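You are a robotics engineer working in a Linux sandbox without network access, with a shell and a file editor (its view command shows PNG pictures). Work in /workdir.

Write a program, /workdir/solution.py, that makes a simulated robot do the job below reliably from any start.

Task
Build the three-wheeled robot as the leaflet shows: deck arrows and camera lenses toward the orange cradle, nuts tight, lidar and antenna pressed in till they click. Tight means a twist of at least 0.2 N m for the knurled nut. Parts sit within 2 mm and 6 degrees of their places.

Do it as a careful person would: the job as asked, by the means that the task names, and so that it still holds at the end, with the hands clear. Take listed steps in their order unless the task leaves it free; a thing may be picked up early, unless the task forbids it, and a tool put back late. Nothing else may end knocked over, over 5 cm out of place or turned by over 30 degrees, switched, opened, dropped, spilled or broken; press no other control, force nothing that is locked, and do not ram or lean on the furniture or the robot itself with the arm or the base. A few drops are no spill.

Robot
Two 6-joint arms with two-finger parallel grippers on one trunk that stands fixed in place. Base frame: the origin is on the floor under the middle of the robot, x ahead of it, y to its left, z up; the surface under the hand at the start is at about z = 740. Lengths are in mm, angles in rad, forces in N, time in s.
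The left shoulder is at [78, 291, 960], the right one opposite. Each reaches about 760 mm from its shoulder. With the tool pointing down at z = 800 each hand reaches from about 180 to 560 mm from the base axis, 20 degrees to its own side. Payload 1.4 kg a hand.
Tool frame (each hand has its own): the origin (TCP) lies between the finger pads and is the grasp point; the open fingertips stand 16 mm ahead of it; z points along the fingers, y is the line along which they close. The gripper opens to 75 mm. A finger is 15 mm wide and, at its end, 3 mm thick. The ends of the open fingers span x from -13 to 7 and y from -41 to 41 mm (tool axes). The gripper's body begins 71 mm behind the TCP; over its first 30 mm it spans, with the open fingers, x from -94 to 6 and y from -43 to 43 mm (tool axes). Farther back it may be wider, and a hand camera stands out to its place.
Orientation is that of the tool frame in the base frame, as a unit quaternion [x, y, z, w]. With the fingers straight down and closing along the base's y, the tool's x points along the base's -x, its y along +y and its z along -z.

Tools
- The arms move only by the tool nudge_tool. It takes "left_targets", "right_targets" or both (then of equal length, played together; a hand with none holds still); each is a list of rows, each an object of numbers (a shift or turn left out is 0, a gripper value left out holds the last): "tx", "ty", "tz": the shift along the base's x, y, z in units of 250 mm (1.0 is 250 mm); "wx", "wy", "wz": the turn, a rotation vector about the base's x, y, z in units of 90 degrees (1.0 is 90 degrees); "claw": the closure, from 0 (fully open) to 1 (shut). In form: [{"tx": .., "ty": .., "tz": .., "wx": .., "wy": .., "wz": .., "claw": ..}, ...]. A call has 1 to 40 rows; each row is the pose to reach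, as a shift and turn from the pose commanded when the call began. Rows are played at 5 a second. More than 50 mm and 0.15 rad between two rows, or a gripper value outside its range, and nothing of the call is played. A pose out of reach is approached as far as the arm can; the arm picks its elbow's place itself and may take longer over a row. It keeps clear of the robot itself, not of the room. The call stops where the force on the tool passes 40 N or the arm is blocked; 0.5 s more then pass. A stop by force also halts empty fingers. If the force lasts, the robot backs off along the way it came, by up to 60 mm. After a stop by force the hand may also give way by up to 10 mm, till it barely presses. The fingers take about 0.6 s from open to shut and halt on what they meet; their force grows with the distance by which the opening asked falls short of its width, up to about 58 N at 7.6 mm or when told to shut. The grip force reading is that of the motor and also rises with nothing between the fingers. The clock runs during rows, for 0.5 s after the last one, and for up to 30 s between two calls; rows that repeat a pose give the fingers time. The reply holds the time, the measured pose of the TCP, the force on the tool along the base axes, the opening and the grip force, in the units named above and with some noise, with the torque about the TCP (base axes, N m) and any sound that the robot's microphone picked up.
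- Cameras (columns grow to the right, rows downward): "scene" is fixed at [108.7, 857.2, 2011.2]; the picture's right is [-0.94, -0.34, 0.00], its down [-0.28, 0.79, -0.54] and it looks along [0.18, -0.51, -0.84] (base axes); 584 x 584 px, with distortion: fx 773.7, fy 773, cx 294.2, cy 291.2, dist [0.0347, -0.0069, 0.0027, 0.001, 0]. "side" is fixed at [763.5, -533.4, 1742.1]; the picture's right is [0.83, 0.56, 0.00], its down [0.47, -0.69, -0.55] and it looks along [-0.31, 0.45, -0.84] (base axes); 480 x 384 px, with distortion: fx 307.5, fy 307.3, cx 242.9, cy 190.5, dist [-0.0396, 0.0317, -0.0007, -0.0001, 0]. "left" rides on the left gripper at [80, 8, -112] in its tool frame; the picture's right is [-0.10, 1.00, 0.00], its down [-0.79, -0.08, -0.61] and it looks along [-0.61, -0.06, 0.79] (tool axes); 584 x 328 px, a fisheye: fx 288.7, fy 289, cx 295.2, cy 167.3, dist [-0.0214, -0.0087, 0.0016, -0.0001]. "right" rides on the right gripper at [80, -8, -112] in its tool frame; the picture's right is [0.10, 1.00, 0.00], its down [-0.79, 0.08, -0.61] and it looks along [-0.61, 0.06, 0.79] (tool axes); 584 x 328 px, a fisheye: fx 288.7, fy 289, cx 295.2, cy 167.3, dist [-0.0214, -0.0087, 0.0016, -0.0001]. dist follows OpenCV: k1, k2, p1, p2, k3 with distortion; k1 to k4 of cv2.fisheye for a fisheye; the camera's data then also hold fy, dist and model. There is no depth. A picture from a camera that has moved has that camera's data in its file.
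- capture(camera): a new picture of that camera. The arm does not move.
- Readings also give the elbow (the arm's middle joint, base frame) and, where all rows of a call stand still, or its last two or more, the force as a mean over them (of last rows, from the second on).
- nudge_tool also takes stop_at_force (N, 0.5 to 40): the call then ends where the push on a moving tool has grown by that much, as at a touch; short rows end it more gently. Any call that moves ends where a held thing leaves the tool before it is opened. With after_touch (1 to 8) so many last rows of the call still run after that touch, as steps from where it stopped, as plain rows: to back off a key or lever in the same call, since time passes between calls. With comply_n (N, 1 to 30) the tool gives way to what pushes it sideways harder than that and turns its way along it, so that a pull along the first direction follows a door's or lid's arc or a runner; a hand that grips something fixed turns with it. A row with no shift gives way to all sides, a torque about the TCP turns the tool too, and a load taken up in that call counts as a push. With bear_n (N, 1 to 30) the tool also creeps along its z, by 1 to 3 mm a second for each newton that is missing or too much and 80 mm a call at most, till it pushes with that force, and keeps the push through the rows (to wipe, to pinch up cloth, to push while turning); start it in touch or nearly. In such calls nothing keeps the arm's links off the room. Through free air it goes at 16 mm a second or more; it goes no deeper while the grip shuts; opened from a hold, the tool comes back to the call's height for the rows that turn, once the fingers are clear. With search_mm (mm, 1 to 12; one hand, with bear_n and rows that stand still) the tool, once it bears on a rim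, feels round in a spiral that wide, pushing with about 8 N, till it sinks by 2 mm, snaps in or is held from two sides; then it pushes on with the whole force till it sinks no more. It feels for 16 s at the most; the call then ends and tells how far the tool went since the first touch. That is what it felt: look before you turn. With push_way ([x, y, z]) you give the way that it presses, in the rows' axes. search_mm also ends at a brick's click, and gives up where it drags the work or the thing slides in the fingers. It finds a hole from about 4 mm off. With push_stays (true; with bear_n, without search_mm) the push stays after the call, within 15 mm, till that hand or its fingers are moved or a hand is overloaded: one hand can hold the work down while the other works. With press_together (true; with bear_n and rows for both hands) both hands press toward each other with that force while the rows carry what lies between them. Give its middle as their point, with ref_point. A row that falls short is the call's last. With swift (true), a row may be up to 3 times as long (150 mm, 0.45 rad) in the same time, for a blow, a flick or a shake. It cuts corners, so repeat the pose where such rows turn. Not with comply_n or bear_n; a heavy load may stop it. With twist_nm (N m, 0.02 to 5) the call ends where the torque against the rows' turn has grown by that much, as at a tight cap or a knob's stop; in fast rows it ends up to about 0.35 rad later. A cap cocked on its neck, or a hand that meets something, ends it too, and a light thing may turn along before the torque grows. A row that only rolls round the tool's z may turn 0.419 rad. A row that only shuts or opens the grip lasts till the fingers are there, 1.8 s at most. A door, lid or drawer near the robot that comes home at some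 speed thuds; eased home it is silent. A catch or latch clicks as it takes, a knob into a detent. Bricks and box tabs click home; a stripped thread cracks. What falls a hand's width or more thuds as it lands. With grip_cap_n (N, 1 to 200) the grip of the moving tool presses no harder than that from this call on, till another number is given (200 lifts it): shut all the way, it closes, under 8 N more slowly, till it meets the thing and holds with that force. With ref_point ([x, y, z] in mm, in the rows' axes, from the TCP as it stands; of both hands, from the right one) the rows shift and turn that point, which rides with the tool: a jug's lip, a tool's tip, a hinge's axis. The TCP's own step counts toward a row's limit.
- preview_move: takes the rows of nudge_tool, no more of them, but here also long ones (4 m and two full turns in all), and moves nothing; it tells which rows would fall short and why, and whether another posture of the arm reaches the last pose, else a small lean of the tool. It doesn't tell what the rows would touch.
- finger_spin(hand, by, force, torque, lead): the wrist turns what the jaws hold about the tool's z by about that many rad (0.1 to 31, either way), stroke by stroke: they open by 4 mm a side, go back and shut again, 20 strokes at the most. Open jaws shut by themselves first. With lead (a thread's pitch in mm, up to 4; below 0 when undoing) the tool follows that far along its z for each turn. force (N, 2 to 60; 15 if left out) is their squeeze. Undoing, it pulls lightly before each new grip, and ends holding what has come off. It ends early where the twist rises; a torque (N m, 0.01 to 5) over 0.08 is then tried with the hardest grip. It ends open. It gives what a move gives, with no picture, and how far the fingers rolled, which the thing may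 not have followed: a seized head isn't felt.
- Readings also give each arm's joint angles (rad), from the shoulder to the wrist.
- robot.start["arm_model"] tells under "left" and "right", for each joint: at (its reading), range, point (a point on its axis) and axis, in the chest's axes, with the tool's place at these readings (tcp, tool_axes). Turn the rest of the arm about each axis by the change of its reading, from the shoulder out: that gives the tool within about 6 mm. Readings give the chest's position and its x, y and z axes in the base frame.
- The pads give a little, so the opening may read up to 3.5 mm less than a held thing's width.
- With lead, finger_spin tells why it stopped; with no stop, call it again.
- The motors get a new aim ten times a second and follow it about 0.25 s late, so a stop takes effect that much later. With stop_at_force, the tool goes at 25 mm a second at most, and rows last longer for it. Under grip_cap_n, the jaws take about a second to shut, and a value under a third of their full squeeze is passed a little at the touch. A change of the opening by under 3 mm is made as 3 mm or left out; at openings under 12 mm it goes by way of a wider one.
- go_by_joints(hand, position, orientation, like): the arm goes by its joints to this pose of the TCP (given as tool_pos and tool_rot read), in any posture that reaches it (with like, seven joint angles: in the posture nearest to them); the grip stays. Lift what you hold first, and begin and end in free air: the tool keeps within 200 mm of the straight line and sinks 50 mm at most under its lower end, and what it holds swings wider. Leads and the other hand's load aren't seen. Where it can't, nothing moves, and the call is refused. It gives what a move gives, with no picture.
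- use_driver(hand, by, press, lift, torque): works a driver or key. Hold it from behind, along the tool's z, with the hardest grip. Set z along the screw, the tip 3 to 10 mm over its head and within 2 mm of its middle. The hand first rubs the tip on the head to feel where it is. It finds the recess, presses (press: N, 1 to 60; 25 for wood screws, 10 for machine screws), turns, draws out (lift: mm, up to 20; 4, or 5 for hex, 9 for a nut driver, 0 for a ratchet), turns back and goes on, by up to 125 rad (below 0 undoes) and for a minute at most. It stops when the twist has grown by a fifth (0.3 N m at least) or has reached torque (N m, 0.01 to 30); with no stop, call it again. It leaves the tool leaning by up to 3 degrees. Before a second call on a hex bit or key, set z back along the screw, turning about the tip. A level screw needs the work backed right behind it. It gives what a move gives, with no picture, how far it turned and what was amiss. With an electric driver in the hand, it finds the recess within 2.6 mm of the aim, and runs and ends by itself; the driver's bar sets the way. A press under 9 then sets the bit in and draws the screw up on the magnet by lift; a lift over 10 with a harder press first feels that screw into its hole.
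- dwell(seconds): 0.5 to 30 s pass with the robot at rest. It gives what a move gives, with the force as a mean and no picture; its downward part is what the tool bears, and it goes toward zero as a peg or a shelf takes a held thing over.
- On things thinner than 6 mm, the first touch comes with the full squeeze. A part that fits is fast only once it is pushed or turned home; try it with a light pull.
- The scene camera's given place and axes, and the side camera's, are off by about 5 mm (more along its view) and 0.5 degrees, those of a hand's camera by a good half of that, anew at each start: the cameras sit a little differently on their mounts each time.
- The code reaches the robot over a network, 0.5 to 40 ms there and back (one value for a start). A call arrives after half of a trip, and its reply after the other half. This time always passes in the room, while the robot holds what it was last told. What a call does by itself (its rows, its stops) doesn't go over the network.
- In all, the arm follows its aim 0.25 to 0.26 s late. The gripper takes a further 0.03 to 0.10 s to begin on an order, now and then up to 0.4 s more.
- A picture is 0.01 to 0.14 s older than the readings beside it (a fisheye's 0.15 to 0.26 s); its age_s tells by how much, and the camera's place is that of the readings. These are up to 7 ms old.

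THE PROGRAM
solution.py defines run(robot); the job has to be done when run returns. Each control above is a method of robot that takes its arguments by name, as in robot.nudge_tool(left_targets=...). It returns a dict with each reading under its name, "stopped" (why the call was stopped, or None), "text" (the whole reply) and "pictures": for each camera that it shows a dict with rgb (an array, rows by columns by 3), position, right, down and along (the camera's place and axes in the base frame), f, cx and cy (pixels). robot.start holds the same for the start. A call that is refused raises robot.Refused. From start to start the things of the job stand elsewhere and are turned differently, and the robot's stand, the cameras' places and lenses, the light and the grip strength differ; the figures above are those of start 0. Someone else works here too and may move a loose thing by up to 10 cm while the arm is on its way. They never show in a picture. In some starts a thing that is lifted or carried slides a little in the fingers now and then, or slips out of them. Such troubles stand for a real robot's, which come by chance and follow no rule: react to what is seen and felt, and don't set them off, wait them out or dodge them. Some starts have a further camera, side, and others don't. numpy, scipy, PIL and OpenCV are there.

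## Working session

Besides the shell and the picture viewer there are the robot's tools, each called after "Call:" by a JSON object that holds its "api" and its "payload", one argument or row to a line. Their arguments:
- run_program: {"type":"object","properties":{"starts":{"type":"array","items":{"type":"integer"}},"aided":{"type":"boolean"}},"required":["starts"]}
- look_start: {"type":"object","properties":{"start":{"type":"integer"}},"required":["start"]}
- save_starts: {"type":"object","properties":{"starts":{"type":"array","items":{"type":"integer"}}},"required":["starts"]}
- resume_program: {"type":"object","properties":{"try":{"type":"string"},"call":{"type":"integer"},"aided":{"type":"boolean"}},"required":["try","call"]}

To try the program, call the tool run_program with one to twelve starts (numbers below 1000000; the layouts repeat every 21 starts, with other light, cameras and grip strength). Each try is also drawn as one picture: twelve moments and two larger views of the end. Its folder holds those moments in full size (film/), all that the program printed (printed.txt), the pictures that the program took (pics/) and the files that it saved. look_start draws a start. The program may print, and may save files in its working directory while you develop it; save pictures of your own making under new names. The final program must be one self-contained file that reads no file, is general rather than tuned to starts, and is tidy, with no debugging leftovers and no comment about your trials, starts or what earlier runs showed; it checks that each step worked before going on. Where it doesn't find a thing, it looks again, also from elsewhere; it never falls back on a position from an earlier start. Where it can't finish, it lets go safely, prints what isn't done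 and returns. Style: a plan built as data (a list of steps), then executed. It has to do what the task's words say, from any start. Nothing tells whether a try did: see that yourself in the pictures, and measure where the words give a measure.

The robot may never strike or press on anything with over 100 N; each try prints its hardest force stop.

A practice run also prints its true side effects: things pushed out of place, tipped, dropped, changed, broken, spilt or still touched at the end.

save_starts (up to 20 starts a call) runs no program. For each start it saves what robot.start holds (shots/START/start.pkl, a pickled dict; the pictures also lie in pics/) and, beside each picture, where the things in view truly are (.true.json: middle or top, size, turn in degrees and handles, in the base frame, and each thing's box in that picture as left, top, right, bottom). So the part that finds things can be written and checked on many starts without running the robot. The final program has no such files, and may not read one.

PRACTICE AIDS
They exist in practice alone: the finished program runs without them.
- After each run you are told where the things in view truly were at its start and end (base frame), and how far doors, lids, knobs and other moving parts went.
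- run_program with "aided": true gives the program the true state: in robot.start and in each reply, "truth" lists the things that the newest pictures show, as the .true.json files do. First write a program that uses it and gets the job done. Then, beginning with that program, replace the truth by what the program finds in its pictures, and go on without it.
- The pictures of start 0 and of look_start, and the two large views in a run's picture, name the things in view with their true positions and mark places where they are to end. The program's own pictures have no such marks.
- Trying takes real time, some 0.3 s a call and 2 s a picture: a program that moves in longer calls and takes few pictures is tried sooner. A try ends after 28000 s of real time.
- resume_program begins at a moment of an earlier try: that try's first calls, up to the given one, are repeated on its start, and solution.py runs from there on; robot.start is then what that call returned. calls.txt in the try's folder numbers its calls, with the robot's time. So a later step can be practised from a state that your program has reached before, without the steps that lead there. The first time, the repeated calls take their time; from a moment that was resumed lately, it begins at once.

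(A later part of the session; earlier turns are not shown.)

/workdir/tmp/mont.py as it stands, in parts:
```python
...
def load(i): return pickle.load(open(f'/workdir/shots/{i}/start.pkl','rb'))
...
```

View /workdir/tmp/m0.png

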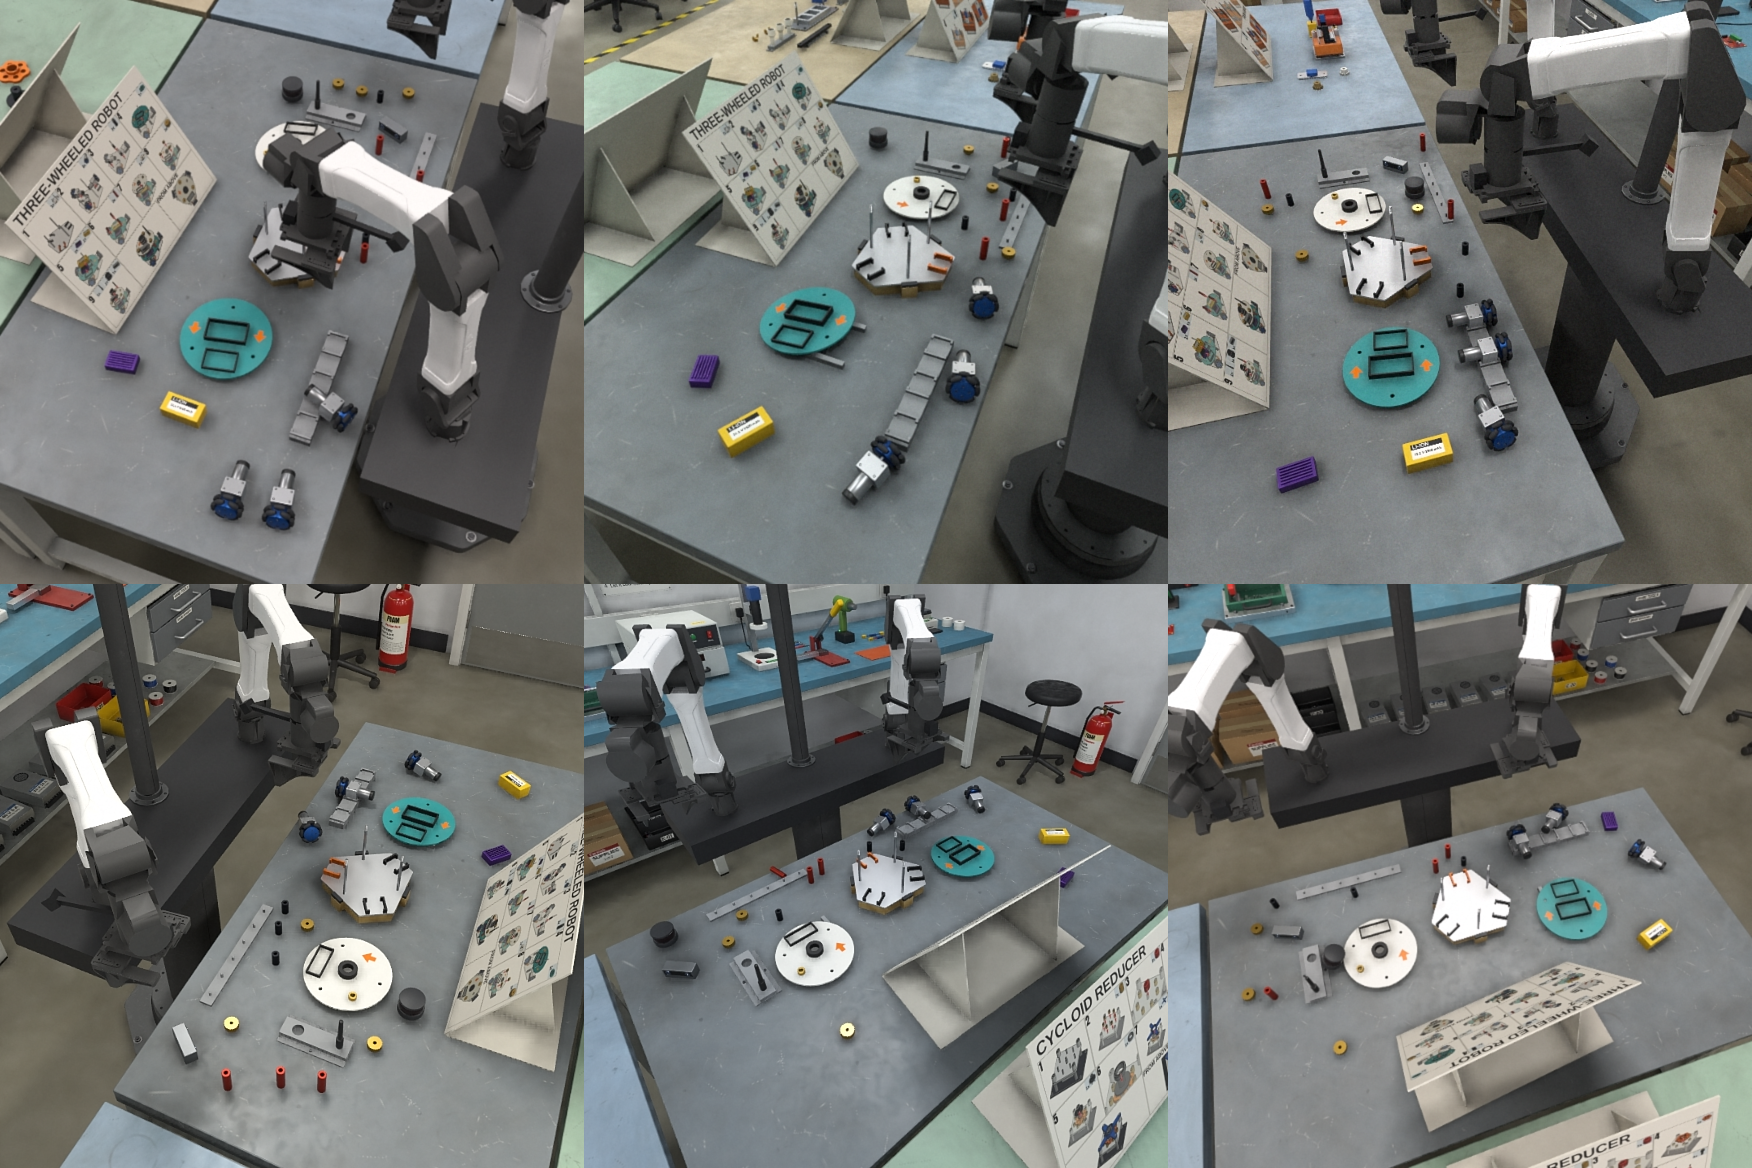

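View /workdir/tmp/m1.png

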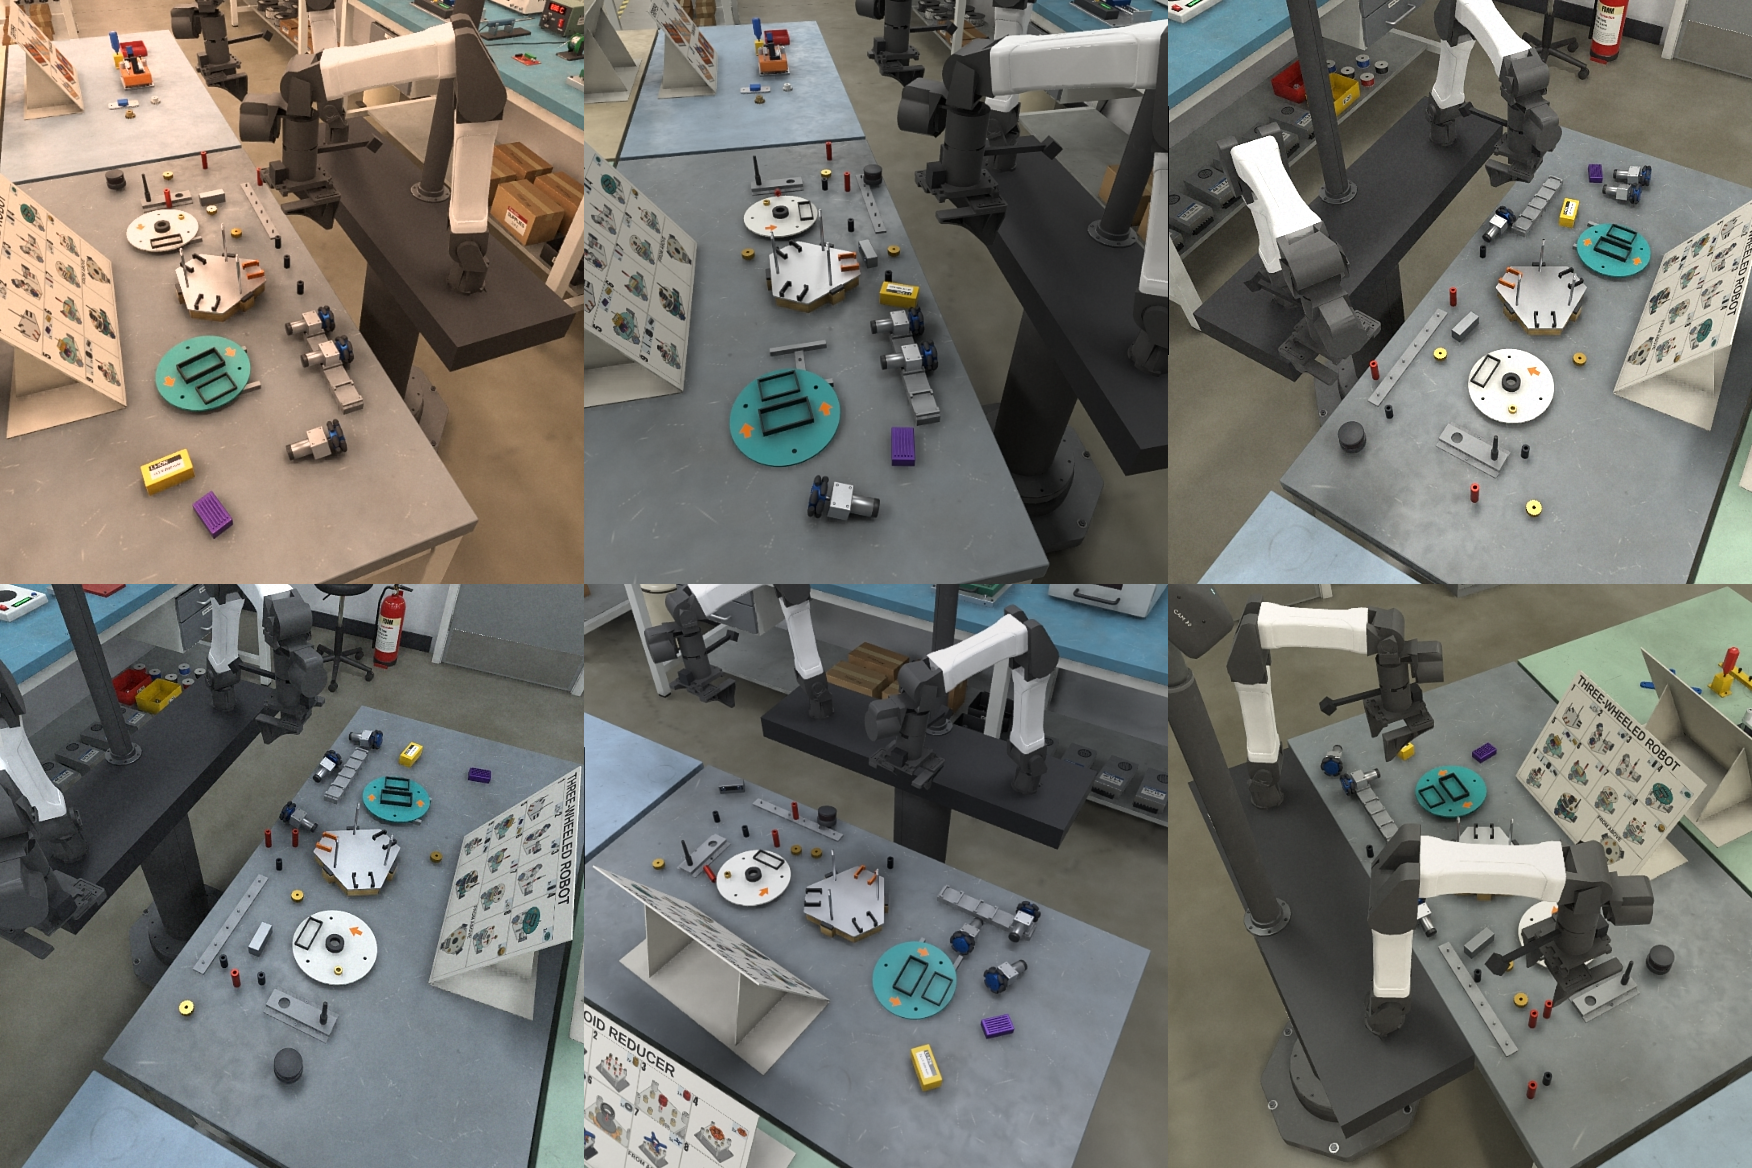

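```bash
cd /workdir; cat > tmp/tr.py <<'E'
import json,glob,collections
def things(i):
    out={}
    for f in glob.glob(f'/workdir/shots/{i}/pics/*.true.json'):
        for t in json.load(open(f))['things']:
            out[(t['name'],tuple(t.get('centre',t.get('top',[]))))]=t
    return list(out.values())
if __name__=='__main__':
    by=collections.defaultdict(list)
    for i in range(21):
        for t in things(i): by[t['name']].append((i,t))
    for n,l in by.items():
        print('==',n,len(l),l[0][1].get('size'),set(k for _,t in l for k in t))
        print(' '.join(f"{i}:({t['centre'][0]:.0f},{t['centre'][1]:.0f},{t['centre'][2]:.0f} y{t['yaw']:.0f} t{t['tilt']})" for i,t in l))
E
python3 tmp/tr.py
```

```text
== drive unit 63 [93.0, 54.0, 54.0] {'name', 'box', 'size', 'centre', 'tilt', 'foot_top_z', 'yaw'}
0:(276,471,761 y98 t11) 0:(357,483,761 y94 t11) 0:(256,295,770 y160 t12) 1:(398,478,761 y-109 t12) 1:(331,258,761 y105 t12) 1:(354,69,761 y111 t11) 2:(418,382,761 y97 t16) 2:(391,255,771 y180 t0) 2:(391,170,771 y180 t0) 3:(463,478,761 y163 t12) 3:(341,305,771 y180 t0) 3:(277,153,761 y-53 t13) 4:(363,390,761 y154 t12) 4:(292,208,767 y175 t11) 4:(271,70,761 y101 t20) 5:(527,472,761 y-142 t23) 5:(344,281,770 y129 t9) 5:(391,170,771 y180 t0) 6:(426,464,761 y174 t18) 6:(341,305,771 y180 t0) 6:(341,220,771 y180 t0) 7:(535,377,761 y-18 t11) 7:(391,155,771 y180 t0) 7:(391,70,771 y180 t0) 8:(502,519,761 y10 t14) 8:(502,445,761 y4 t20) 8:(286,175,761 y83 t11) 9:(376,290,761 y81 t22) 9:(423,463,761 y-3 t20) 9:(400,82,761 y175 t11) 10:(391,440,771 y180 t0) 10:(517,462,761 y-23 t11) 10:(465,352,761 y-2 t11) 11:(291,340,771 y180 t0) 11:(266,450,761 y-122 t12) 11:(238,-81,761 y91 t12) 12:(241,390,771 y180 t0) 12:(282,250,761 y93 t12) 12:(203,150,761 y-86 t12) 13:(391,440,771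 y180 t0) 13:(391,355,771 y180 t0) 13:(377,565,761 y-77 t17) 14:(234,364,761 y76 t17) 14:(471,480,761 y135 t11) 14:(291,170,771 y180 t0) 15:(391,440,771 y180 t0) 15:(402,582,761 y-62 t11) 15:(447,259,761 y-41 t12) 16:(510,486,761 y10 t12) 16:(241,285,761 y-106 t14) 16:(317,480,761 y38 t11) 17:(291,440,771 y180 t0) 17:(291,355,771 y180 t0) 17:(291,270,771 y180 t0) 18:(322,367,761 y-174 t17) 18:(341,205,771 y180 t0) 18:(341,120,771 y180 t0) 19:(296,493,761 y148 t16) 19:(291,355,771 y180 t0) 19:(291,270,771 y180 t0) 20:(368,406,761 y-82 t24) 20:(441,305,771 y180 t0) 20:(377,113,761 y-85 t21)
== short spacer 63 [15.0, 15.0, 30.0] {'name', 'box', 'size', 'centre', 'tilt', 'foot_top_z', 'yaw'}
0:(378,-236,755 y-61 t0) 0:(302,-84,755 y15 t0) 0:(389,-491,755 y90 t0) 1:(379,-289,755 y103 t0) 1:(449,-526,755 y94 t0) 1:(448,-144,755 y166 t0) 2:(387,83,755 y-48 t0) 2:(341,-39,755 y-141 t0) 2:(708,-329,755 y-174 t0) 3:(378,-232,755 y71 t0) 3:(350,-159,755 y37 t0) 3:(339,-102,755 y-124 t0) 4:(386,61,755 y-102 t0) 4:(333,-16,755 y57 t0) 4:(407,-340,755 y-28 t0) 5:(389,9,755 y129 t0) 5:(394,-283,755 y93 t0) 5:(363,-477,755 y63 t0) 6:(310,5,755 y74 t0) 6:(313,99,755 y173 t0) 6:(305,-72,755 y-61 t0) 7:(372,-78,755 y85 t0) 7:(450,-476,755 y-131 t0) 7:(415,-280,755 y-19 t0) 8:(295,87,755 y-75 t0) 8:(343,-379,755 y54 t0) 8:(610,-322,755 y50 t0) 9:(420,-66,755 y163 t0) 9:(438,-337,755 y173 t0) 9:(523,-336,755 y-42 t0) 10:(368,99,755 y-31 t0) 10:(461,-267,755 y-93 t0) 10:(457,-365,755 y46 t0) 11:(276,-499,755 y-147 t0) 11:(219,136,755 y-60 t0) 11:(272,-258,755 y172 t0) 12:(528,3,755 y99 t0) 12:(455,-314,747 y174 t90) 12:(305,-242,755 y117 t0) 13:(362,17,755 y-129 t0) 13:(353,-272,761 y-28 t0) 13:(598,-266,755 y-124 t0) 14:(285,-45,755 y93 t0) 14:(311,111,755 y-38 t0) 14:(242,-422,761 y21 t0) 15:(415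,-57,755 y46 t0) 15:(457,-217,755 y90 t0) 15:(376,149,755 y-73 t0) 16:(233,98,755 y124 t0) 16:(547,-105,755 y46 t0) 16:(613,-149,755 y171 t0) 17:(253,205,755 y-137 t0) 17:(603,-223,755 y-26 t0) 17:(229,-419,755 y178 t0) 18:(349,-386,755 y-167 t0) 18:(294,-372,761 y171 t0) 18:(667,-293,755 y-10 t0) 19:(253,183,755 y179 t0) 19:(319,-73,755 y-5 t0) 19:(354,-324,755 y-56 t0) 20:(483,-130,755 y-64 t0) 20:(445,-276,755 y89 t0) 20:(463,-228,755 y159 t0)
== long spacer 63 [15.0, 15.0, 50.0] {'name', 'box', 'size', 'centre', 'tilt', 'foot_top_z', 'yaw'}
0:(346,-333,765 y-145 t0) 0:(238,-258,771 y46 t0) 0:(293,-42,765 y30 t0) 1:(384,-60,765 y72 t0) 1:(445,-477,765 y-46 t0) 1:(380,-208,765 y178 t0) 2:(335,-496,765 y86 t0) 2:(762,-375,765 y68 t0) 2:(341,-166,771 y-147 t0) 3:(565,-441,765 y-34 t0) 3:(499,-463,765 y-135 t0) 3:(418,-504,765 y-131 t0) 4:(342,-214,765 y-4 t0) 4:(331,-174,765 y42 t0) 4:(261,-267,747 y-76 t90) 5:(387,-67,765 y84 t0) 5:(596,-504,765 y17 t0) 5:(352,-23,765 y178 t0) 6:(517,-331,769 y81 t0) 6:(381,-503,765 y-12 t0) 6:(259,-360,765 y159 t0) 7:(394,-459,765 y111 t0) 7:(417,-634,765 y-85 t0) 7:(570,-458,756 y171 t67) 8:(268,-319,765 y-48 t0) 8:(308,-74,765 y158 t0) 8:(569,-442,765 y30 t0) 9:(420,16,765 y-125 t0) 9:(363,-14,765 y17 t0) 9:(482,-362,765 y52 t0) 10:(450,-179,765 y168 t0) 10:(610,-255,747 y-25 t90) 10:(350,-192,771 y-154 t0) 11:(349,-390,765 y-138 t0) 11:(238,-505,765 y133 t0) 11:(314,-393,765 y-81 t0) 12:(293,-310,765 y-78 t0) 12:(540,-296,765 y-65 t0) 12:(515,-433,765 y70 t0) 13:(342,-108,771 y-134 t0) 13:(679,-279,765 y-99 t0) 13:(309,-198,765 y96 t0) 14:(352,-408,765 y-141 t0) 14:(352,-506,765 y-76 t0) 14:(359,-247,765 y-102 t0) 15:(426,-284,765 y54 t0) 15:(473,-273,765 y14 t0) 15:(439,-324,765 y-81 t0) 16:(249,-36,765 y161 t0) 16:(593,-352,765 y-41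 t0) 16:(383,-482,765 y106 t0) 17:(268,15,765 y70 t0) 17:(253,68,765 y46 t0) 17:(294,-73,747 y-82 t90) 18:(626,-445,765 y91 t0) 18:(392,-430,765 y-174 t0) 18:(275,-281,765 y-59 t0) 19:(301,-121,765 y-54 t0) 19:(612,-155,765 y-109 t0) 19:(327,-179,765 y153 t0) 20:(372,-197,765 y-166 t0) 20:(405,-65,765 y40 t0) 20:(493,-358,765 y-117 t0)
== lower deck 21 [172.0, 172.0, 17.0] {'name', 'box', 'size', 'centre', 'tilt', 'foot_top_z', 'yaw'}
0:(481,221,760 y-170 t0) 1:(624,243,760 y180 t8) 2:(555,227,760 y-9 t0) 3:(511,281,760 y-2 t0) 4:(520,165,760 y-90 t0) 5:(601,221,760 y-95 t0) 6:(560,250,760 y-166 t0) 7:(603,211,756 y7 t5) 8:(559,250,760 y-180 t0) 9:(586,269,760 y-163 t0) 10:(623,302,760 y-179 t8) 11:(470,215,760 y-90 t0) 12:(452,271,760 y169 t0) 13:(570,315,760 y-90 t0) 14:(470,215,760 y-90 t0) 15:(612,318,760 y-6 t0) 16:(470,215,760 y-90 t0) 17:(470,315,760 y-90 t0) 18:(512,232,759 y169 t7) 19:(454,326,760 y7 t0) 20:(620,265,760 y-90 t0)
== upper deck 21 [172.0, 172.0, 18.0] {'name', 'box', 'size', 'centre', 'tilt', 'foot_top_z', 'yaw'}
0:(524,-273,761 y4 t8) 1:(570,-205,761 y-90 t0) 2:(570,-255,761 y-90 t0) 3:(520,-205,761 y-90 t0) 4:(551,-329,761 y-89 t0) 5:(570,-255,761 y-90 t0) 6:(553,-219,761 y179 t0) 7:(570,-355,761 y-90 t0) 8:(520,-205,761 y-90 t0) 9:(620,-205,761 y-90 t0) 10:(570,-155,761 y-90 t0) 11:(470,-255,761 y-90 t0) 12:(420,-205,761 y-90 t0) 13:(570,-155,761 y-90 t0) 14:(470,-255,761 y-90 t0) 15:(570,-155,761 y-90 t0) 16:(470,-255,761 y-90 t0) 17:(470,-155,761 y-90 t0) 18:(520,-305,761 y-90 t0) 19:(470,-155,761 y-90 t0) 20:(620,-205,761 y-90 t0)
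== robot battery 21 [72.0, 36.0, 30.0] {'name', 'box', 'size', 'centre', 'tilt', 'foot_top_z', 'yaw'}
0:(495,382,755 y178 t0) 1:(594,485,755 y-121 t0) 2:(530,408,755 y-180 t0) 3:(688,510,755 y146 t0) 4:(623,432,755 y53 t0) 5:(728,375,755 y-74 t0) 6:(656,427,755 y-175 t0) 7:(363,-21,755 y-25 t0) 8:(417,311,755 y103 t0) 9:(564,457,755 y82 t0) 10:(778,411,755 y47 t0) 11:(430,417,755 y-75 t0) 12:(272,478,755 y-144 t0) 13:(478,459,755 y-80 t0) 14:(606,350,755 y71 t0) 15:(601,540,755 y73 t0) 16:(468,404,755 y163 t0) 17:(577,522,755 y-84 t0) 18:(670,218,755 y1 t0) 19:(425,553,755 y90 t0) 20:(720,412,755 y167 t0)
== robot computer 21 [56.0, 34.0, 22.0] {'name', 'box', 'size', 'centre', 'tilt', 'foot_top_z', 'yaw'}
0:(642,330,751 y-171 t0) 1:(724,411,751 y-70 t0) 2:(727,384,751 y-175 t0) 3:(706,245,751 y48 t0) 4:(740,309,751 y-80 t0) 5:(383,438,751 y-15 t0) 6:(607,512,751 y109 t0) 7:(435,303,751 y78 t0) 8:(413,492,751 y-63 t0) 9:(757,462,751 y-168 t0) 10:(631,490,751 y-46 t0) 11:(611,296,751 y11 t0) 12:(527,445,751 y-178 t0) 13:(721,526,751 y74 t0) 14:(348,308,751 y92 t0) 15:(472,388,751 y94 t0) 16:(645,280,751 y-142 t0) 17:(351,538,751 y-69 t0) 18:(786,257,751 y149 t0) 19:(646,465,751 y34 t0) 20:(755,312,751 y152 t0)
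== stereo camera 21 [66.0, 24.0, 28.0] {'name', 'box', 'size', 'centre', 'tilt', 'foot_top_z', 'yaw'}
0:(333,-400,754 y155 t0) 1:(424,-402,754 y61 t0) 2:(428,-419,754 y138 t0) 3:(313,-468,754 y141 t0) 4:(416,-576,754 y46 t0) 5:(452,-455,754 y68 t0) 6:(405,-319,754 y1 t0) 7:(397,-168,754 y96 t0) 8:(369,-125,754 y-100 t0) 9:(478,-259,754 y-87 t0) 10:(344,-408,754 y128 t0) 11:(313,-193,754 y-166 t0) 12:(276,-156,754 y14 t0) 13:(780,-293,754 y65 t0) 14:(292,-389,754 y-100 t0) 15:(370,-416,754 y-31 t0) 16:(318,-355,754 y26 t0) 17:(661,-317,754 y-127 t0) 18:(385,-285,754 y110 t0) 19:(584,-412,754 y-51 t0) 20:(477,-464,754 y104 t0)
== knurled nut 42 [27.0, 27.0, 17.0] {'name', 'box', 'size', 'centre', 'tilt', 'foot_top_z', 'yaw'}
0:(495,-504,748 y130 t0) 0:(331,-527,748 y-50 t0) 1:(338,-82,748 y-121 t0) 1:(430,-307,748 y172 t0) 2:(411,-214,748 y-76 t0) 2:(692,-116,748 y-118 t0) 3:(400,-125,748 y-81 t0) 3:(620,-329,748 y67 t0) 4:(349,-409,748 y110 t0) 4:(406,-467,748 y37 t0) 5:(753,-381,748 y69 t0) 5:(419,-525,748 y23 t0) 6:(387,-146,748 y-110 t0) 6:(420,-265,748 y159 t0) 7:(340,-169,748 y167 t0) 7:(439,-535,748 y-120 t0) 8:(359,-212,748 y160 t0) 8:(670,-409,748 y48 t0) 9:(736,122,748 y138 t0) 9:(496,-126,748 y166 t0) 10:(430,-73,748 y-48 t0) 10:(446,-122,748 y-88 t0) 11:(336,-263,748 y121 t0) 11:(319,-344,748 y90 t0) 12:(240,-33,748 y3 t0) 12:(574,-84,748 y116 t0) 13:(406,-240,748 y175 t0) 13:(374,180,748 y-59 t0) 14:(575,-485,748 y81 t0) 14:(435,-371,748 y6 t0) 15:(383,-167,748 y152 t0) 15:(454,-134,748 y-174 t0) 16:(348,-424,748 y157 t0) 16:(257,-498,748 y-169 t0) 17:(587,-57,748 y86 t0) 17:(297,-318,748 y-114 t0) 18:(353,-523,748 y-143 t0) 18:(695,-334,748 y7 t0) 19:(350,-249,748 y-177 t0) 19:(295,-12,748 y-66 t0) 20:(451,-370,748 y-74 t0) 20:(678,-440,748 y-79 t0)
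```

```bash
cd /workdir; cat > solution.py <<'E'
import numpy as np, pickle
from scipy.spatial.transform import Rotation as Rot
def run(robot):
    s=robot.start
    print({k:v for k,v in s.items() if k not in('pictures','arm_model','text')})
    print([m for m in dir(robot) if not m.startswith('_')])
    cmd={h:(np.array(s[h+'_tool_pos']),Rot.from_quat(s[h+'_tool_rot'])) for h in('left','right')}
    def move(h,p,R):
        p0,R0=cmd[h]; d=np.array(p)-p0; w=(R*R0.inv()).as_rotvec()
        n=int(max(np.linalg.norm(d)/40,np.linalg.norm(w)/0.13))+1
        rows=[dict(zip(('tx','ty','tz','wx','wy','wz'),map(float,list(d*i/n/250)+list(w*i/n/(np.pi/2))))) for i in range(1,n+1)]
        r=robot.nudge_tool(**{h+'_targets':rows}); cmd[h]=(np.array(p,float),R)
        print(r['text']); print(list(r['pictures']), [k for k in r if k!='pictures'])
        return r
    down=Rot.from_quat([0,1,0,0])
    for p,pitch in [((450,60,1000),-20),((560,60,950),-20),((600,120,900),-30),((600,20,900),-30),((600,-50,900),-30),((650,20,980),-30),((650,120,980),-30),((650,-70,980),-30)]:
        r=move('left',p,Rot.from_euler('y',pitch,degrees=True)*down)
        r=robot.capture(camera='left'); print(r['text'])
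E
```

```text
(no output)
```

Call:
{"api": "look_start", "payload": {
  "start": 21
}}

```text
t: 0.0
left_tool_pos: [307.9, 132.3, 979.5]
left_tool_rot: [0.006, 1.0, 0.001, 0.003]
left_force: [-0.6, 0.3, 0.4]
left_ft_torque: [0.02, 0.0, 0.0]
left_gripper_width: 74.9
left_gripper_force: 0.1
left_joint angles: [0.525, 0.243, 0.0, 1.553, 1.342, 1.576, 0.513]
left_elbow: [132.1, 258.0, 1216.1]
right_tool_pos: [274.0, -447.8, 978.0]
right_tool_rot: [0.008, 1.0, 0.003, -0.007]
right_force: [0.1, 0.1, -0.1]
right_ft_torque: [0.02, 0.0, -0.03]
right_gripper_width: 74.9
right_gripper_force: 0.1
right_joint angles: [-0.52, 0.11, 0.0, 1.721, 1.325, 1.573, -0.504]
right_elbow: [102.0, -323.9, 1222.0]
chest position: [-0.1, 0.1, 960.1]
chest axes: [[1.0, -0.0002, 0.0], [0.0002, 1.0, 0.0], [0.0, 0.0, 1.0]]
pictures: runs/003_start21/pics/000_scene.png, runs/003_start21/pics/000_right.png, runs/003_start21/pics/000_left.png, runs/003_start21/pics/000_side.png
```

Call:
{"api": "run_program", "payload": {
  "starts": [0],
  "aided": true
}}

```text
start 0: the program ran to its end; ended at 9 s after 16 calls; force stops 0; side effects: none; picture: runs/004_start0/film.png
truly, at the start (base frame, mm): drive unit middle [276.0, 471.0, 761.0], turned 98.0 degrees; drive unit middle [357.0, 483.0, 761.0], turned 94.0 degrees; drive unit middle [256.0, 295.0, 770.0], turned 160.0 degrees; short spacer middle [378.0, -236.0, 755.0], turned -61.0 degrees; short spacer middle [302.0, -84.0, 755.0], turned 15.0 degrees; short spacer middle [389.0, -491.0, 755.0], turned 90.0 degrees; long spacer middle [346.0, -333.0, 765.0], turned -145.0 degrees; long spacer middle [238.0, -258.0, 771.0], turned 46.0 degrees; long spacer middle [293.0, -42.0, 765.0], turned 30.0 degrees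; lower deck middle [481.0, 221.0, 760.0], turned -170.0 degrees; upper deck middle [524.0, -273.0, 761.0], turned 4.0 degrees; robot battery middle [495.0, 382.0, 755.0], turned 178.0 degrees; robot computer middle [642.0, 330.0, 751.0], turned -171.0 degrees; stereo camera middle [333.0, -400.0, 754.0], turned 155.0 degrees; knurled nut middle [495.0, -504.0, 748.0], turned 130.0 degrees; knurled nut middle [331.0, -527.0, 748.0], turned -50.0 degrees
truly, at the end (base frame, mm): drive unit middle [276.0, 471.0, 761.0], turned 98.0 degrees; drive unit middle [357.0, 483.0, 761.0], turned 94.0 degrees; drive unit middle [256.0, 295.0, 770.0], turned 160.0 degrees; short spacer middle [378.0, -236.0, 755.0], turned -61.0 degrees; short spacer middle [302.0, -84.0, 755.0], turned 15.0 degrees; short spacer middle [389.0, -491.0, 755.0], turned 90.0 degrees; long spacer middle [346.0, -333.0, 765.0], turned -145.0 degrees; long spacer middle [238.0, -258.0, 771.0], turned 46.0 degrees; long spacer middle [293.0, -42.0, 765.0], turned 30.0 degrees; lower deck middle [481.0, 221.0, 760.0], turned -170.0 degrees; upper deck middle [524.0, -273.0, 761.0], turned 4.0 degrees; robot battery middle [495.0, 382.0, 755.0], turned 178.0 degrees; robot computer middle [642.0, 330.0, 751.0], turned -171.0 degrees; stereo camera middle [333.0, -400.0, 754.0], turned 155.0 degrees; knurled nut middle [495.0, -504.0, 748.0], turned 130.0 degrees; knurled nut middle [331.0, -527.0, 748.0], turned -50.0 degrees
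7, -3.6, 2.2]
left_ft_torque: [-0.02, 0.04, 0.08]
left_gripper_width: 75.1
left_gripper_force: 0.1
left_joint angles: [0.414, 0.749, 0.0, 1.072, 0.881, 1.794, 0.387]
left_elbow: [243.0, 220.1, 1153.0]
right_tool_pos: [274.3, -448.8, 977.5]
right_tool_rot: [0.008, 1.0, 0.0, -0.007]
right_force: [0.0, -0.5, 0.7]
right_ft_torque: [0.03, 0.03, -0.01]
right_gripper_width: 75.1
right_gripper_force: 0.1
right_joint angles: [-0.52, 0.11, 0.0, 1.721, 1.323, 1.578, -0.506]
right_elbow: [103.3, -323.8, 1222.0]
left joints allow a turn about the tool's z of: [2.443, -1.745]
chest position: [-0.1, 0.2, 960.0]
chest axes: [[1.0, 0.0, 0.0], [0.0, 1.0, -0.0001], [0.0, 0.0001, 1.0]]
[] ['stopped', 'text', 't', 'left_tool_pos', 'left_tool_rot', 'left_force', 'left_ft_torque', 'left_gripper_width', 'left_gripper_force', 'left_joint angles', 'left_elbow', 'right_tool_pos', 'right_tool_rot', 'right_force', 'right_ft_torque', 'right_gripper_width', 'right_gripper_force', 'right_joint angles', 'right_elbow', "left joints allow a turn about the tool's z of", 'chest position', 'chest axes', 'truth']
taken
t: 9.3
left_tool_pos: [546.4, 2.7, 931.8]
left_tool_rot: [0.012, 0.964, -0.015, 0.264]
left_force: [-4.8, 3.4, -0.9]
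left_ft_torque: [-0.04, 0.0, -0.08]
left_gripper_width: 75.1
left_gripper_force: 0.1
left_joint angles: [0.586, 1.101, 0.0, 0.37, 1.192, 1.827, 0.499]
left_elbow: [273.0, 159.2, 1078.9]
left hand out of reach, approached as far as the arm can: row 3 (row 3: the arm can't take that pose from this posture; short by 18.0 mm and 0.0 rad)
right_tool_pos: [274.2, -448.9, 977.5]
right_tool_rot: [0.008, 1.0, 0.0, -0.007]
right_force: [0.3, -0.1, -0.6]
right_ft_torque: [-0.01, 0.0, 0.02]
right_gripper_width: 75.1
right_gripper_force: 0.1
right_joint angles: [-0.522, 0.11, 0.0, 1.721, 1.323, 1.578, -0.506]
right_elbow: [103.3, -323.8, 1222.0]
left joints allow a turn about the tool's z of: [0.0, -1.571]
chest position: [-0.1, 0.1, 960.0]
chest axes: [[1.0, 0.0, 0.0], [0.0, 1.0, 0.0], [0.0, 0.0, 1.0]]
[] ['stopped', 'text', 't', 'left_tool_pos', 'left_tool_rot', 'left_force', 'left_ft_torque', 'left_gripper_width', 'left_gripper_force', 'left_joint angles', 'left_elbow', 'left hand out of reach, approached as far as the arm can', 'right_tool_pos', 'right_tool_rot', 'right_force', 'right_ft_torque', 'right_gripper_width', 'right_gripper_force', 'right_joint angles', 'right_elbow', "left joints allow a turn about the tool's z of", 'chest position', 'chest axes', 'truth']
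taken
```

```bash
cd /workdir; ls -R runs/004_start0; cat runs/004_start0/calls.txt; head -c 3000 runs/004_start0/printed.txt; grep -n "left_tool_pos\|reach" runs/004_start0/printed.txt | cut -c1-200
```

```text
runs/004_start0:
calls.txt
film
film.png
pics
printed.txt
solution.py

runs/004_start0/film:
00_0s.png
01_0s.png
02_0s.png
03_5s.png
04_5s.png
05_5s.png
06_5s.png
07_5s.png
08_5s.png
09_9s.png
10_9s.png
11_9s.png

runs/004_start0/pics:
000_left.json
000_left.png
000_right.json
000_right.png
000_scene.json
000_scene.png
000_side.json
000_side.png
002_left.json
002_left.png
004_left.json
004_left.png
006_left.json
006_left.png
009_left.json
009_left.png
011_left.json
011_left.png
013_left.json
013_left.png
015_left.json
015_left.png
017_left.json
017_left.png
1 1.6 s nudge_tool
2 1.6 s capture
3 2.8 s nudge_tool
4 2.8 s capture
5 4.0 s nudge_tool
6 4.0 s capture
7 5.2 s nudge_tool
8 5.2 s capture
9 6.0 s nudge_tool
10 6.1 s capture
11 6.8 s nudge_tool
12 6.8 s capture
13 8.0 s nudge_tool
14 8.1 s capture
15 9.3 s nudge_tool
16 9.3 s capture
{'stopped': None, 't': 0.0, 'left_tool_pos': [298.2, 151.8, 979.3], 'left_tool_rot': [0.006, 1.0, 0.002, 0.003], 'left_force': [-0.4, 0.9, -0.5], 'left_ft_torque': [0.0, 0.0, 0.01], 'left_gripper_width': 75.1, 'left_gripper_force': 0.1, 'left_joint angles': [0.487, 0.175, 0.0, 1.637, 1.326, 1.576, 0.475], 'left_elbow': [118.2, 269.1, 1220.0], 'right_tool_pos': [274.1, -448.9, 977.5], 'right_tool_rot': [0.008, 1.0, 0.0, -0.007], 'right_force': [-1.0, 0.4, 0.5], 'right_ft_torque': [-0.01, 0.0, -0.01], 'right_gripper_width': 75.1, 'right_gripper_force': 0.1, 'right_joint angles': [-0.522, 0.11, 0.0, 1.721, 1.323, 1.578, -0.506], 'right_elbow': [103.3, -323.8, 1222.0], 'chest position': [-0.1, 0.1, 960.0], 'chest axes': [[1.0, -0.0002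, 0.0], [0.0002, 1.0, 0.0], [0.0, 0.0, 1.0]], 'truth': [{'name': 'drive unit', 'centre': [276.0, 471.0, 761.0], 'size': [93.0, 54.0, 54.0], 'yaw': 98.0, 'tilt': 11, 'foot_top_z': [725.0, 797.0]}, {'name': 'drive unit', 'centre': [357.0, 483.0, 761.0], 'size': [93.0, 54.0, 54.0], 'yaw': 94.0, 'tilt': 11, 'foot_top_z': [725.0, 797.0]}, {'name': 'drive unit', 'centre': [256.0, 295.0, 770.0], 'size': [93.0, 54.0, 54.0], 'yaw': 160.0, 'tilt': 12, 'foot_top_z': [735.0, 806.0]}, {'name': 'short spacer', 'centre': [378.0, -236.0, 755.0], 'size': [15.0, 15.0, 30.0], 'yaw': -61.0, 'tilt': 0, 'foot_top_z': [740.0, 770.0]}, {'name': 'short spacer', 'centre': [302.0, -84.0, 755.0], 'size': [15.0, 15.0, 30.0], 'yaw': 15.0, 'tilt': 0, 'foot_top_z': [740.0, 770.0]}, {'name': 'short spacer', 'centre': [389.0, -491.0, 755.0], 'size': [15.0, 15.0, 30.0], 'yaw': 90.0, 'tilt': 0, 'foot_top_z': [740.0, 770.0]}, {'name': 'long spacer', 'centre': [346.0, -333.0, 765.0], 'size': [15.0, 15.0, 50.0], 'yaw': -145.0, 'tilt': 0, 'foot_top_z': [740.0, 790.0]}, {'name': 'long spacer', 'centre': [238.0, -258.0, 771.0], 'size': [15.0, 15.0, 50.0], 'yaw': 46.0, 'tilt': 0, 'foot_top_z': [746.0, 796.0]}, {'name': 'long spacer', 'centre': [293.0, -42.0, 765.0], 'size': [15.0, 15.0, 50.0], 'yaw': 30.0, 'tilt': 0, 'foot_top_z': [740.0, 790.0]}, {'name': 'lower deck', 'centre': [481.0, 221.0, 760.0], 'size': [172.0, 172.0, 17.0], 'yaw': -170.0, 'tilt': 0, 'foot_top_z': [752.0, 769.0]}, {'name': 'upper deck', 'centre': [524.0, -273.0, 761.0], 'size': [172.0, 172.0, 18.0], 'yaw': 4.0, 'tilt': 8, 'foot_top_z': [739.0, 782.0]}, {'name': 'robot battery', 'centre': [495.0, 382.0, 755.0], 'size': [72.0, 36.0, 30.0], 'yaw': 178.0, 'tilt': 0, 'foot_top_z': [740.0, 770.0]}, {'name': 'robot computer', 'centre': [642.0, 330.0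, 751.0], 'size': [56.0, 34.0, 22.0], 'yaw': -171.0, 'tilt': 0, 'foot_top_z': [740.0, 762.0]}, {'name': 'stereo camera', 'centre': [333.0, -400.0, 754.0], 'size': [66.0, 24.0, 28.0], 'yaw': 155.0, 'tilt': 0, 'foot_top_z': [740.0, 768.0]}, {'name': 'knurled nut', 'centre': [495.0, -504.0, 748.0], 'size': [27.0, 27.0, 17.0], 'yaw': 130.0, 'tilt': 0, 'foot_top_z': [740.0, 757.0]}, {'name': 'knurled nut', 'centre': [331.0, -527.0, 748.0], 'size': [27.0, 271:{'stopped': None, 't': 0.0, 'left_tool_pos': [298.2, 151.8, 979.3], 'left_tool_rot': [0.006, 1.0, 0.002, 0.003], 'left_force': [-0.4, 0.9, -0.5], 'left_ft_torque': [0.0, 0.0, 0.01], 'left_gripper_wi
4:left_tool_pos: [446.1, 61.1, 1003.6]
23:[] ['stopped', 'text', 't', 'left_tool_pos', 'left_tool_rot', 'left_force', 'left_ft_torque', 'left_gripper_width', 'left_gripper_force', 'left_joint angles', 'left_elbow', 'right_tool_pos', 'right
26:left_tool_pos: [506.3, 58.1, 974.6]
34:left hand out of reach, approached as far as the arm can: row 3 (row 3: joint 4 at its end (1 is at the shoulder); short by 29.0 mm and 0.0 rad)
46:[] ['stopped', 'text', 't', 'left_tool_pos', 'left_tool_rot', 'left_force', 'left_ft_torque', 'left_gripper_width', 'left_gripper_force', 'left_joint angles', 'left_elbow', 'left hand out of reach,
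49:left_tool_pos: [531.9, 121.7, 901.6]
68:[] ['stopped', 'text', 't', 'left_tool_pos', 'left_tool_rot', 'left_force', 'left_ft_torque', 'left_gripper_width', 'left_gripper_force', 'left_joint angles', 'left_elbow', 'right_tool_pos', 'right
71:left_tool_pos: [549.2, 16.1, 934.5]
90:[] ['stopped', 'text', 't', 'left_tool_pos', 'left_tool_rot', 'left_force', 'left_ft_torque', 'left_gripper_width', 'left_gripper_force', 'left_joint angles', 'left_elbow', 'right_tool_pos', 'right
93:left_tool_pos: [544.1, -5.6, 928.1]
101:left hand out of reach, approached as far as the arm can: row 1 (row 1: the arm can't take that pose from this posture; short by 13.0 mm and 0.0 rad)
113:[] ['stopped', 'text', 't', 'left_tool_pos', 'left_tool_rot', 'left_force', 'left_ft_torque', 'left_gripper_width', 'left_gripper_force', 'left_joint angles', 'left_elbow', 'left hand out of reach
116:left_tool_pos: [543.9, -0.8, 936.5]
124:left hand out of reach, approached as far as the arm can: row 1 (row 1: the arm can't take that pose from this posture; short by 30.0 mm and 0.0 rad)
136:[] ['stopped', 'text', 't', 'left_tool_pos', 'left_tool_rot', 'left_force', 'left_ft_torque', 'left_gripper_width', 'left_gripper_force', 'left_joint angles', 'left_elbow', 'left hand out of reach
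139:left_tool_pos: [541.7, 110.6, 916.2]
158:[] ['stopped', 'text', 't', 'left_tool_pos', 'left_tool_rot', 'left_force', 'left_ft_torque', 'left_gripper_width', 'left_gripper_force', 'left_joint angles', 'left_elbow', 'right_tool_pos', 'righ
161:left_tool_pos: [546.4, 2.7, 931.8]
169:left hand out of reach, approached as far as the arm can: row 3 (row 3: the arm can't take that pose from this posture; short by 18.0 mm and 0.0 rad)
181:[] ['stopped', 'text', 't', 'left_tool_pos', 'left_tool_rot', 'left_force', 'left_ft_torque', 'left_gripper_width', 'left_gripper_force', 'left_joint angles', 'left_elbow', 'left hand out of reach
```

View /workdir/runs/004_start0/film.png

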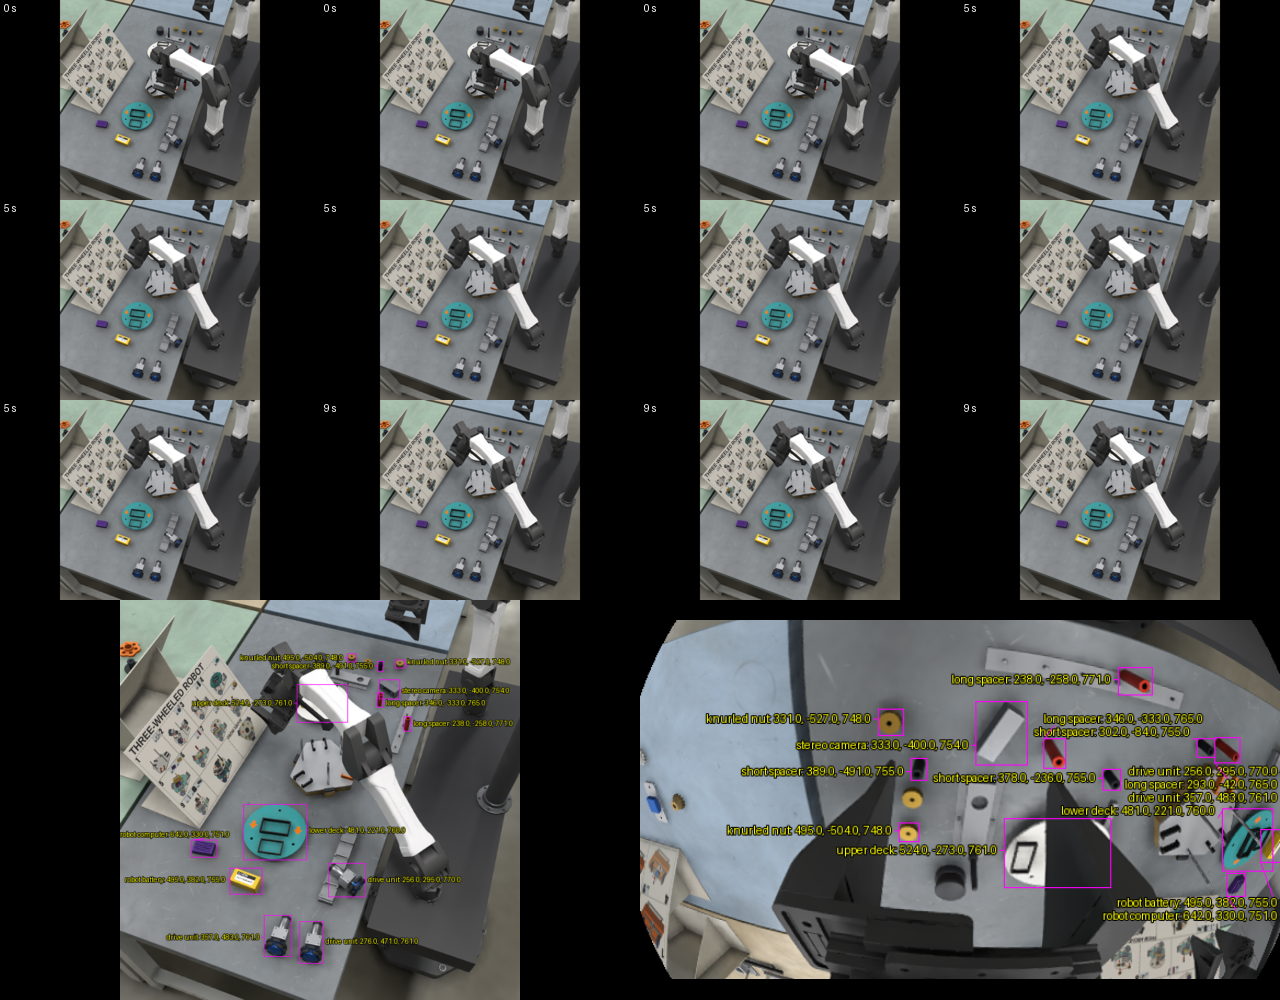

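```bash
cd /workdir; cat > tmp/mm.py <<'E'
import sys,numpy as np,cv2
# usage: mm.py out scale cols files...
out,sc,cols=sys.argv[1],float(sys.argv[2]),int(sys.argv[3])
ims=[]
for f in sys.argv[4:]:
    im=cv2.imread(f); im=cv2.resize(im,None,fx=sc,fy=sc,interpolation=cv2.INTER_CUBIC if sc>1 else cv2.INTER_AREA)
    cv2.putText(im,f.split('/')[-1][:-4],(4,14),0,0.5,(0,255,255),1); ims.append(im)
H=max(i.shape[0] for i in ims);W=max(i.shape[1] for i in ims)
rows=(len(ims)+cols-1)//cols
m=np.zeros((rows*H,cols*W,3),np.uint8)
for k,i in enumerate(ims): m[k//cols*H:k//cols*H+i.shape[0],k%cols*W:k%cols*W+i.shape[1]]=i
cv2.imwrite(out,m)
E
python3 tmp/mm.py tmp/a.png 1.6 2 runs/004_start0/pics/{002,004,006,009}_left.png
```

```text
(no output)
```

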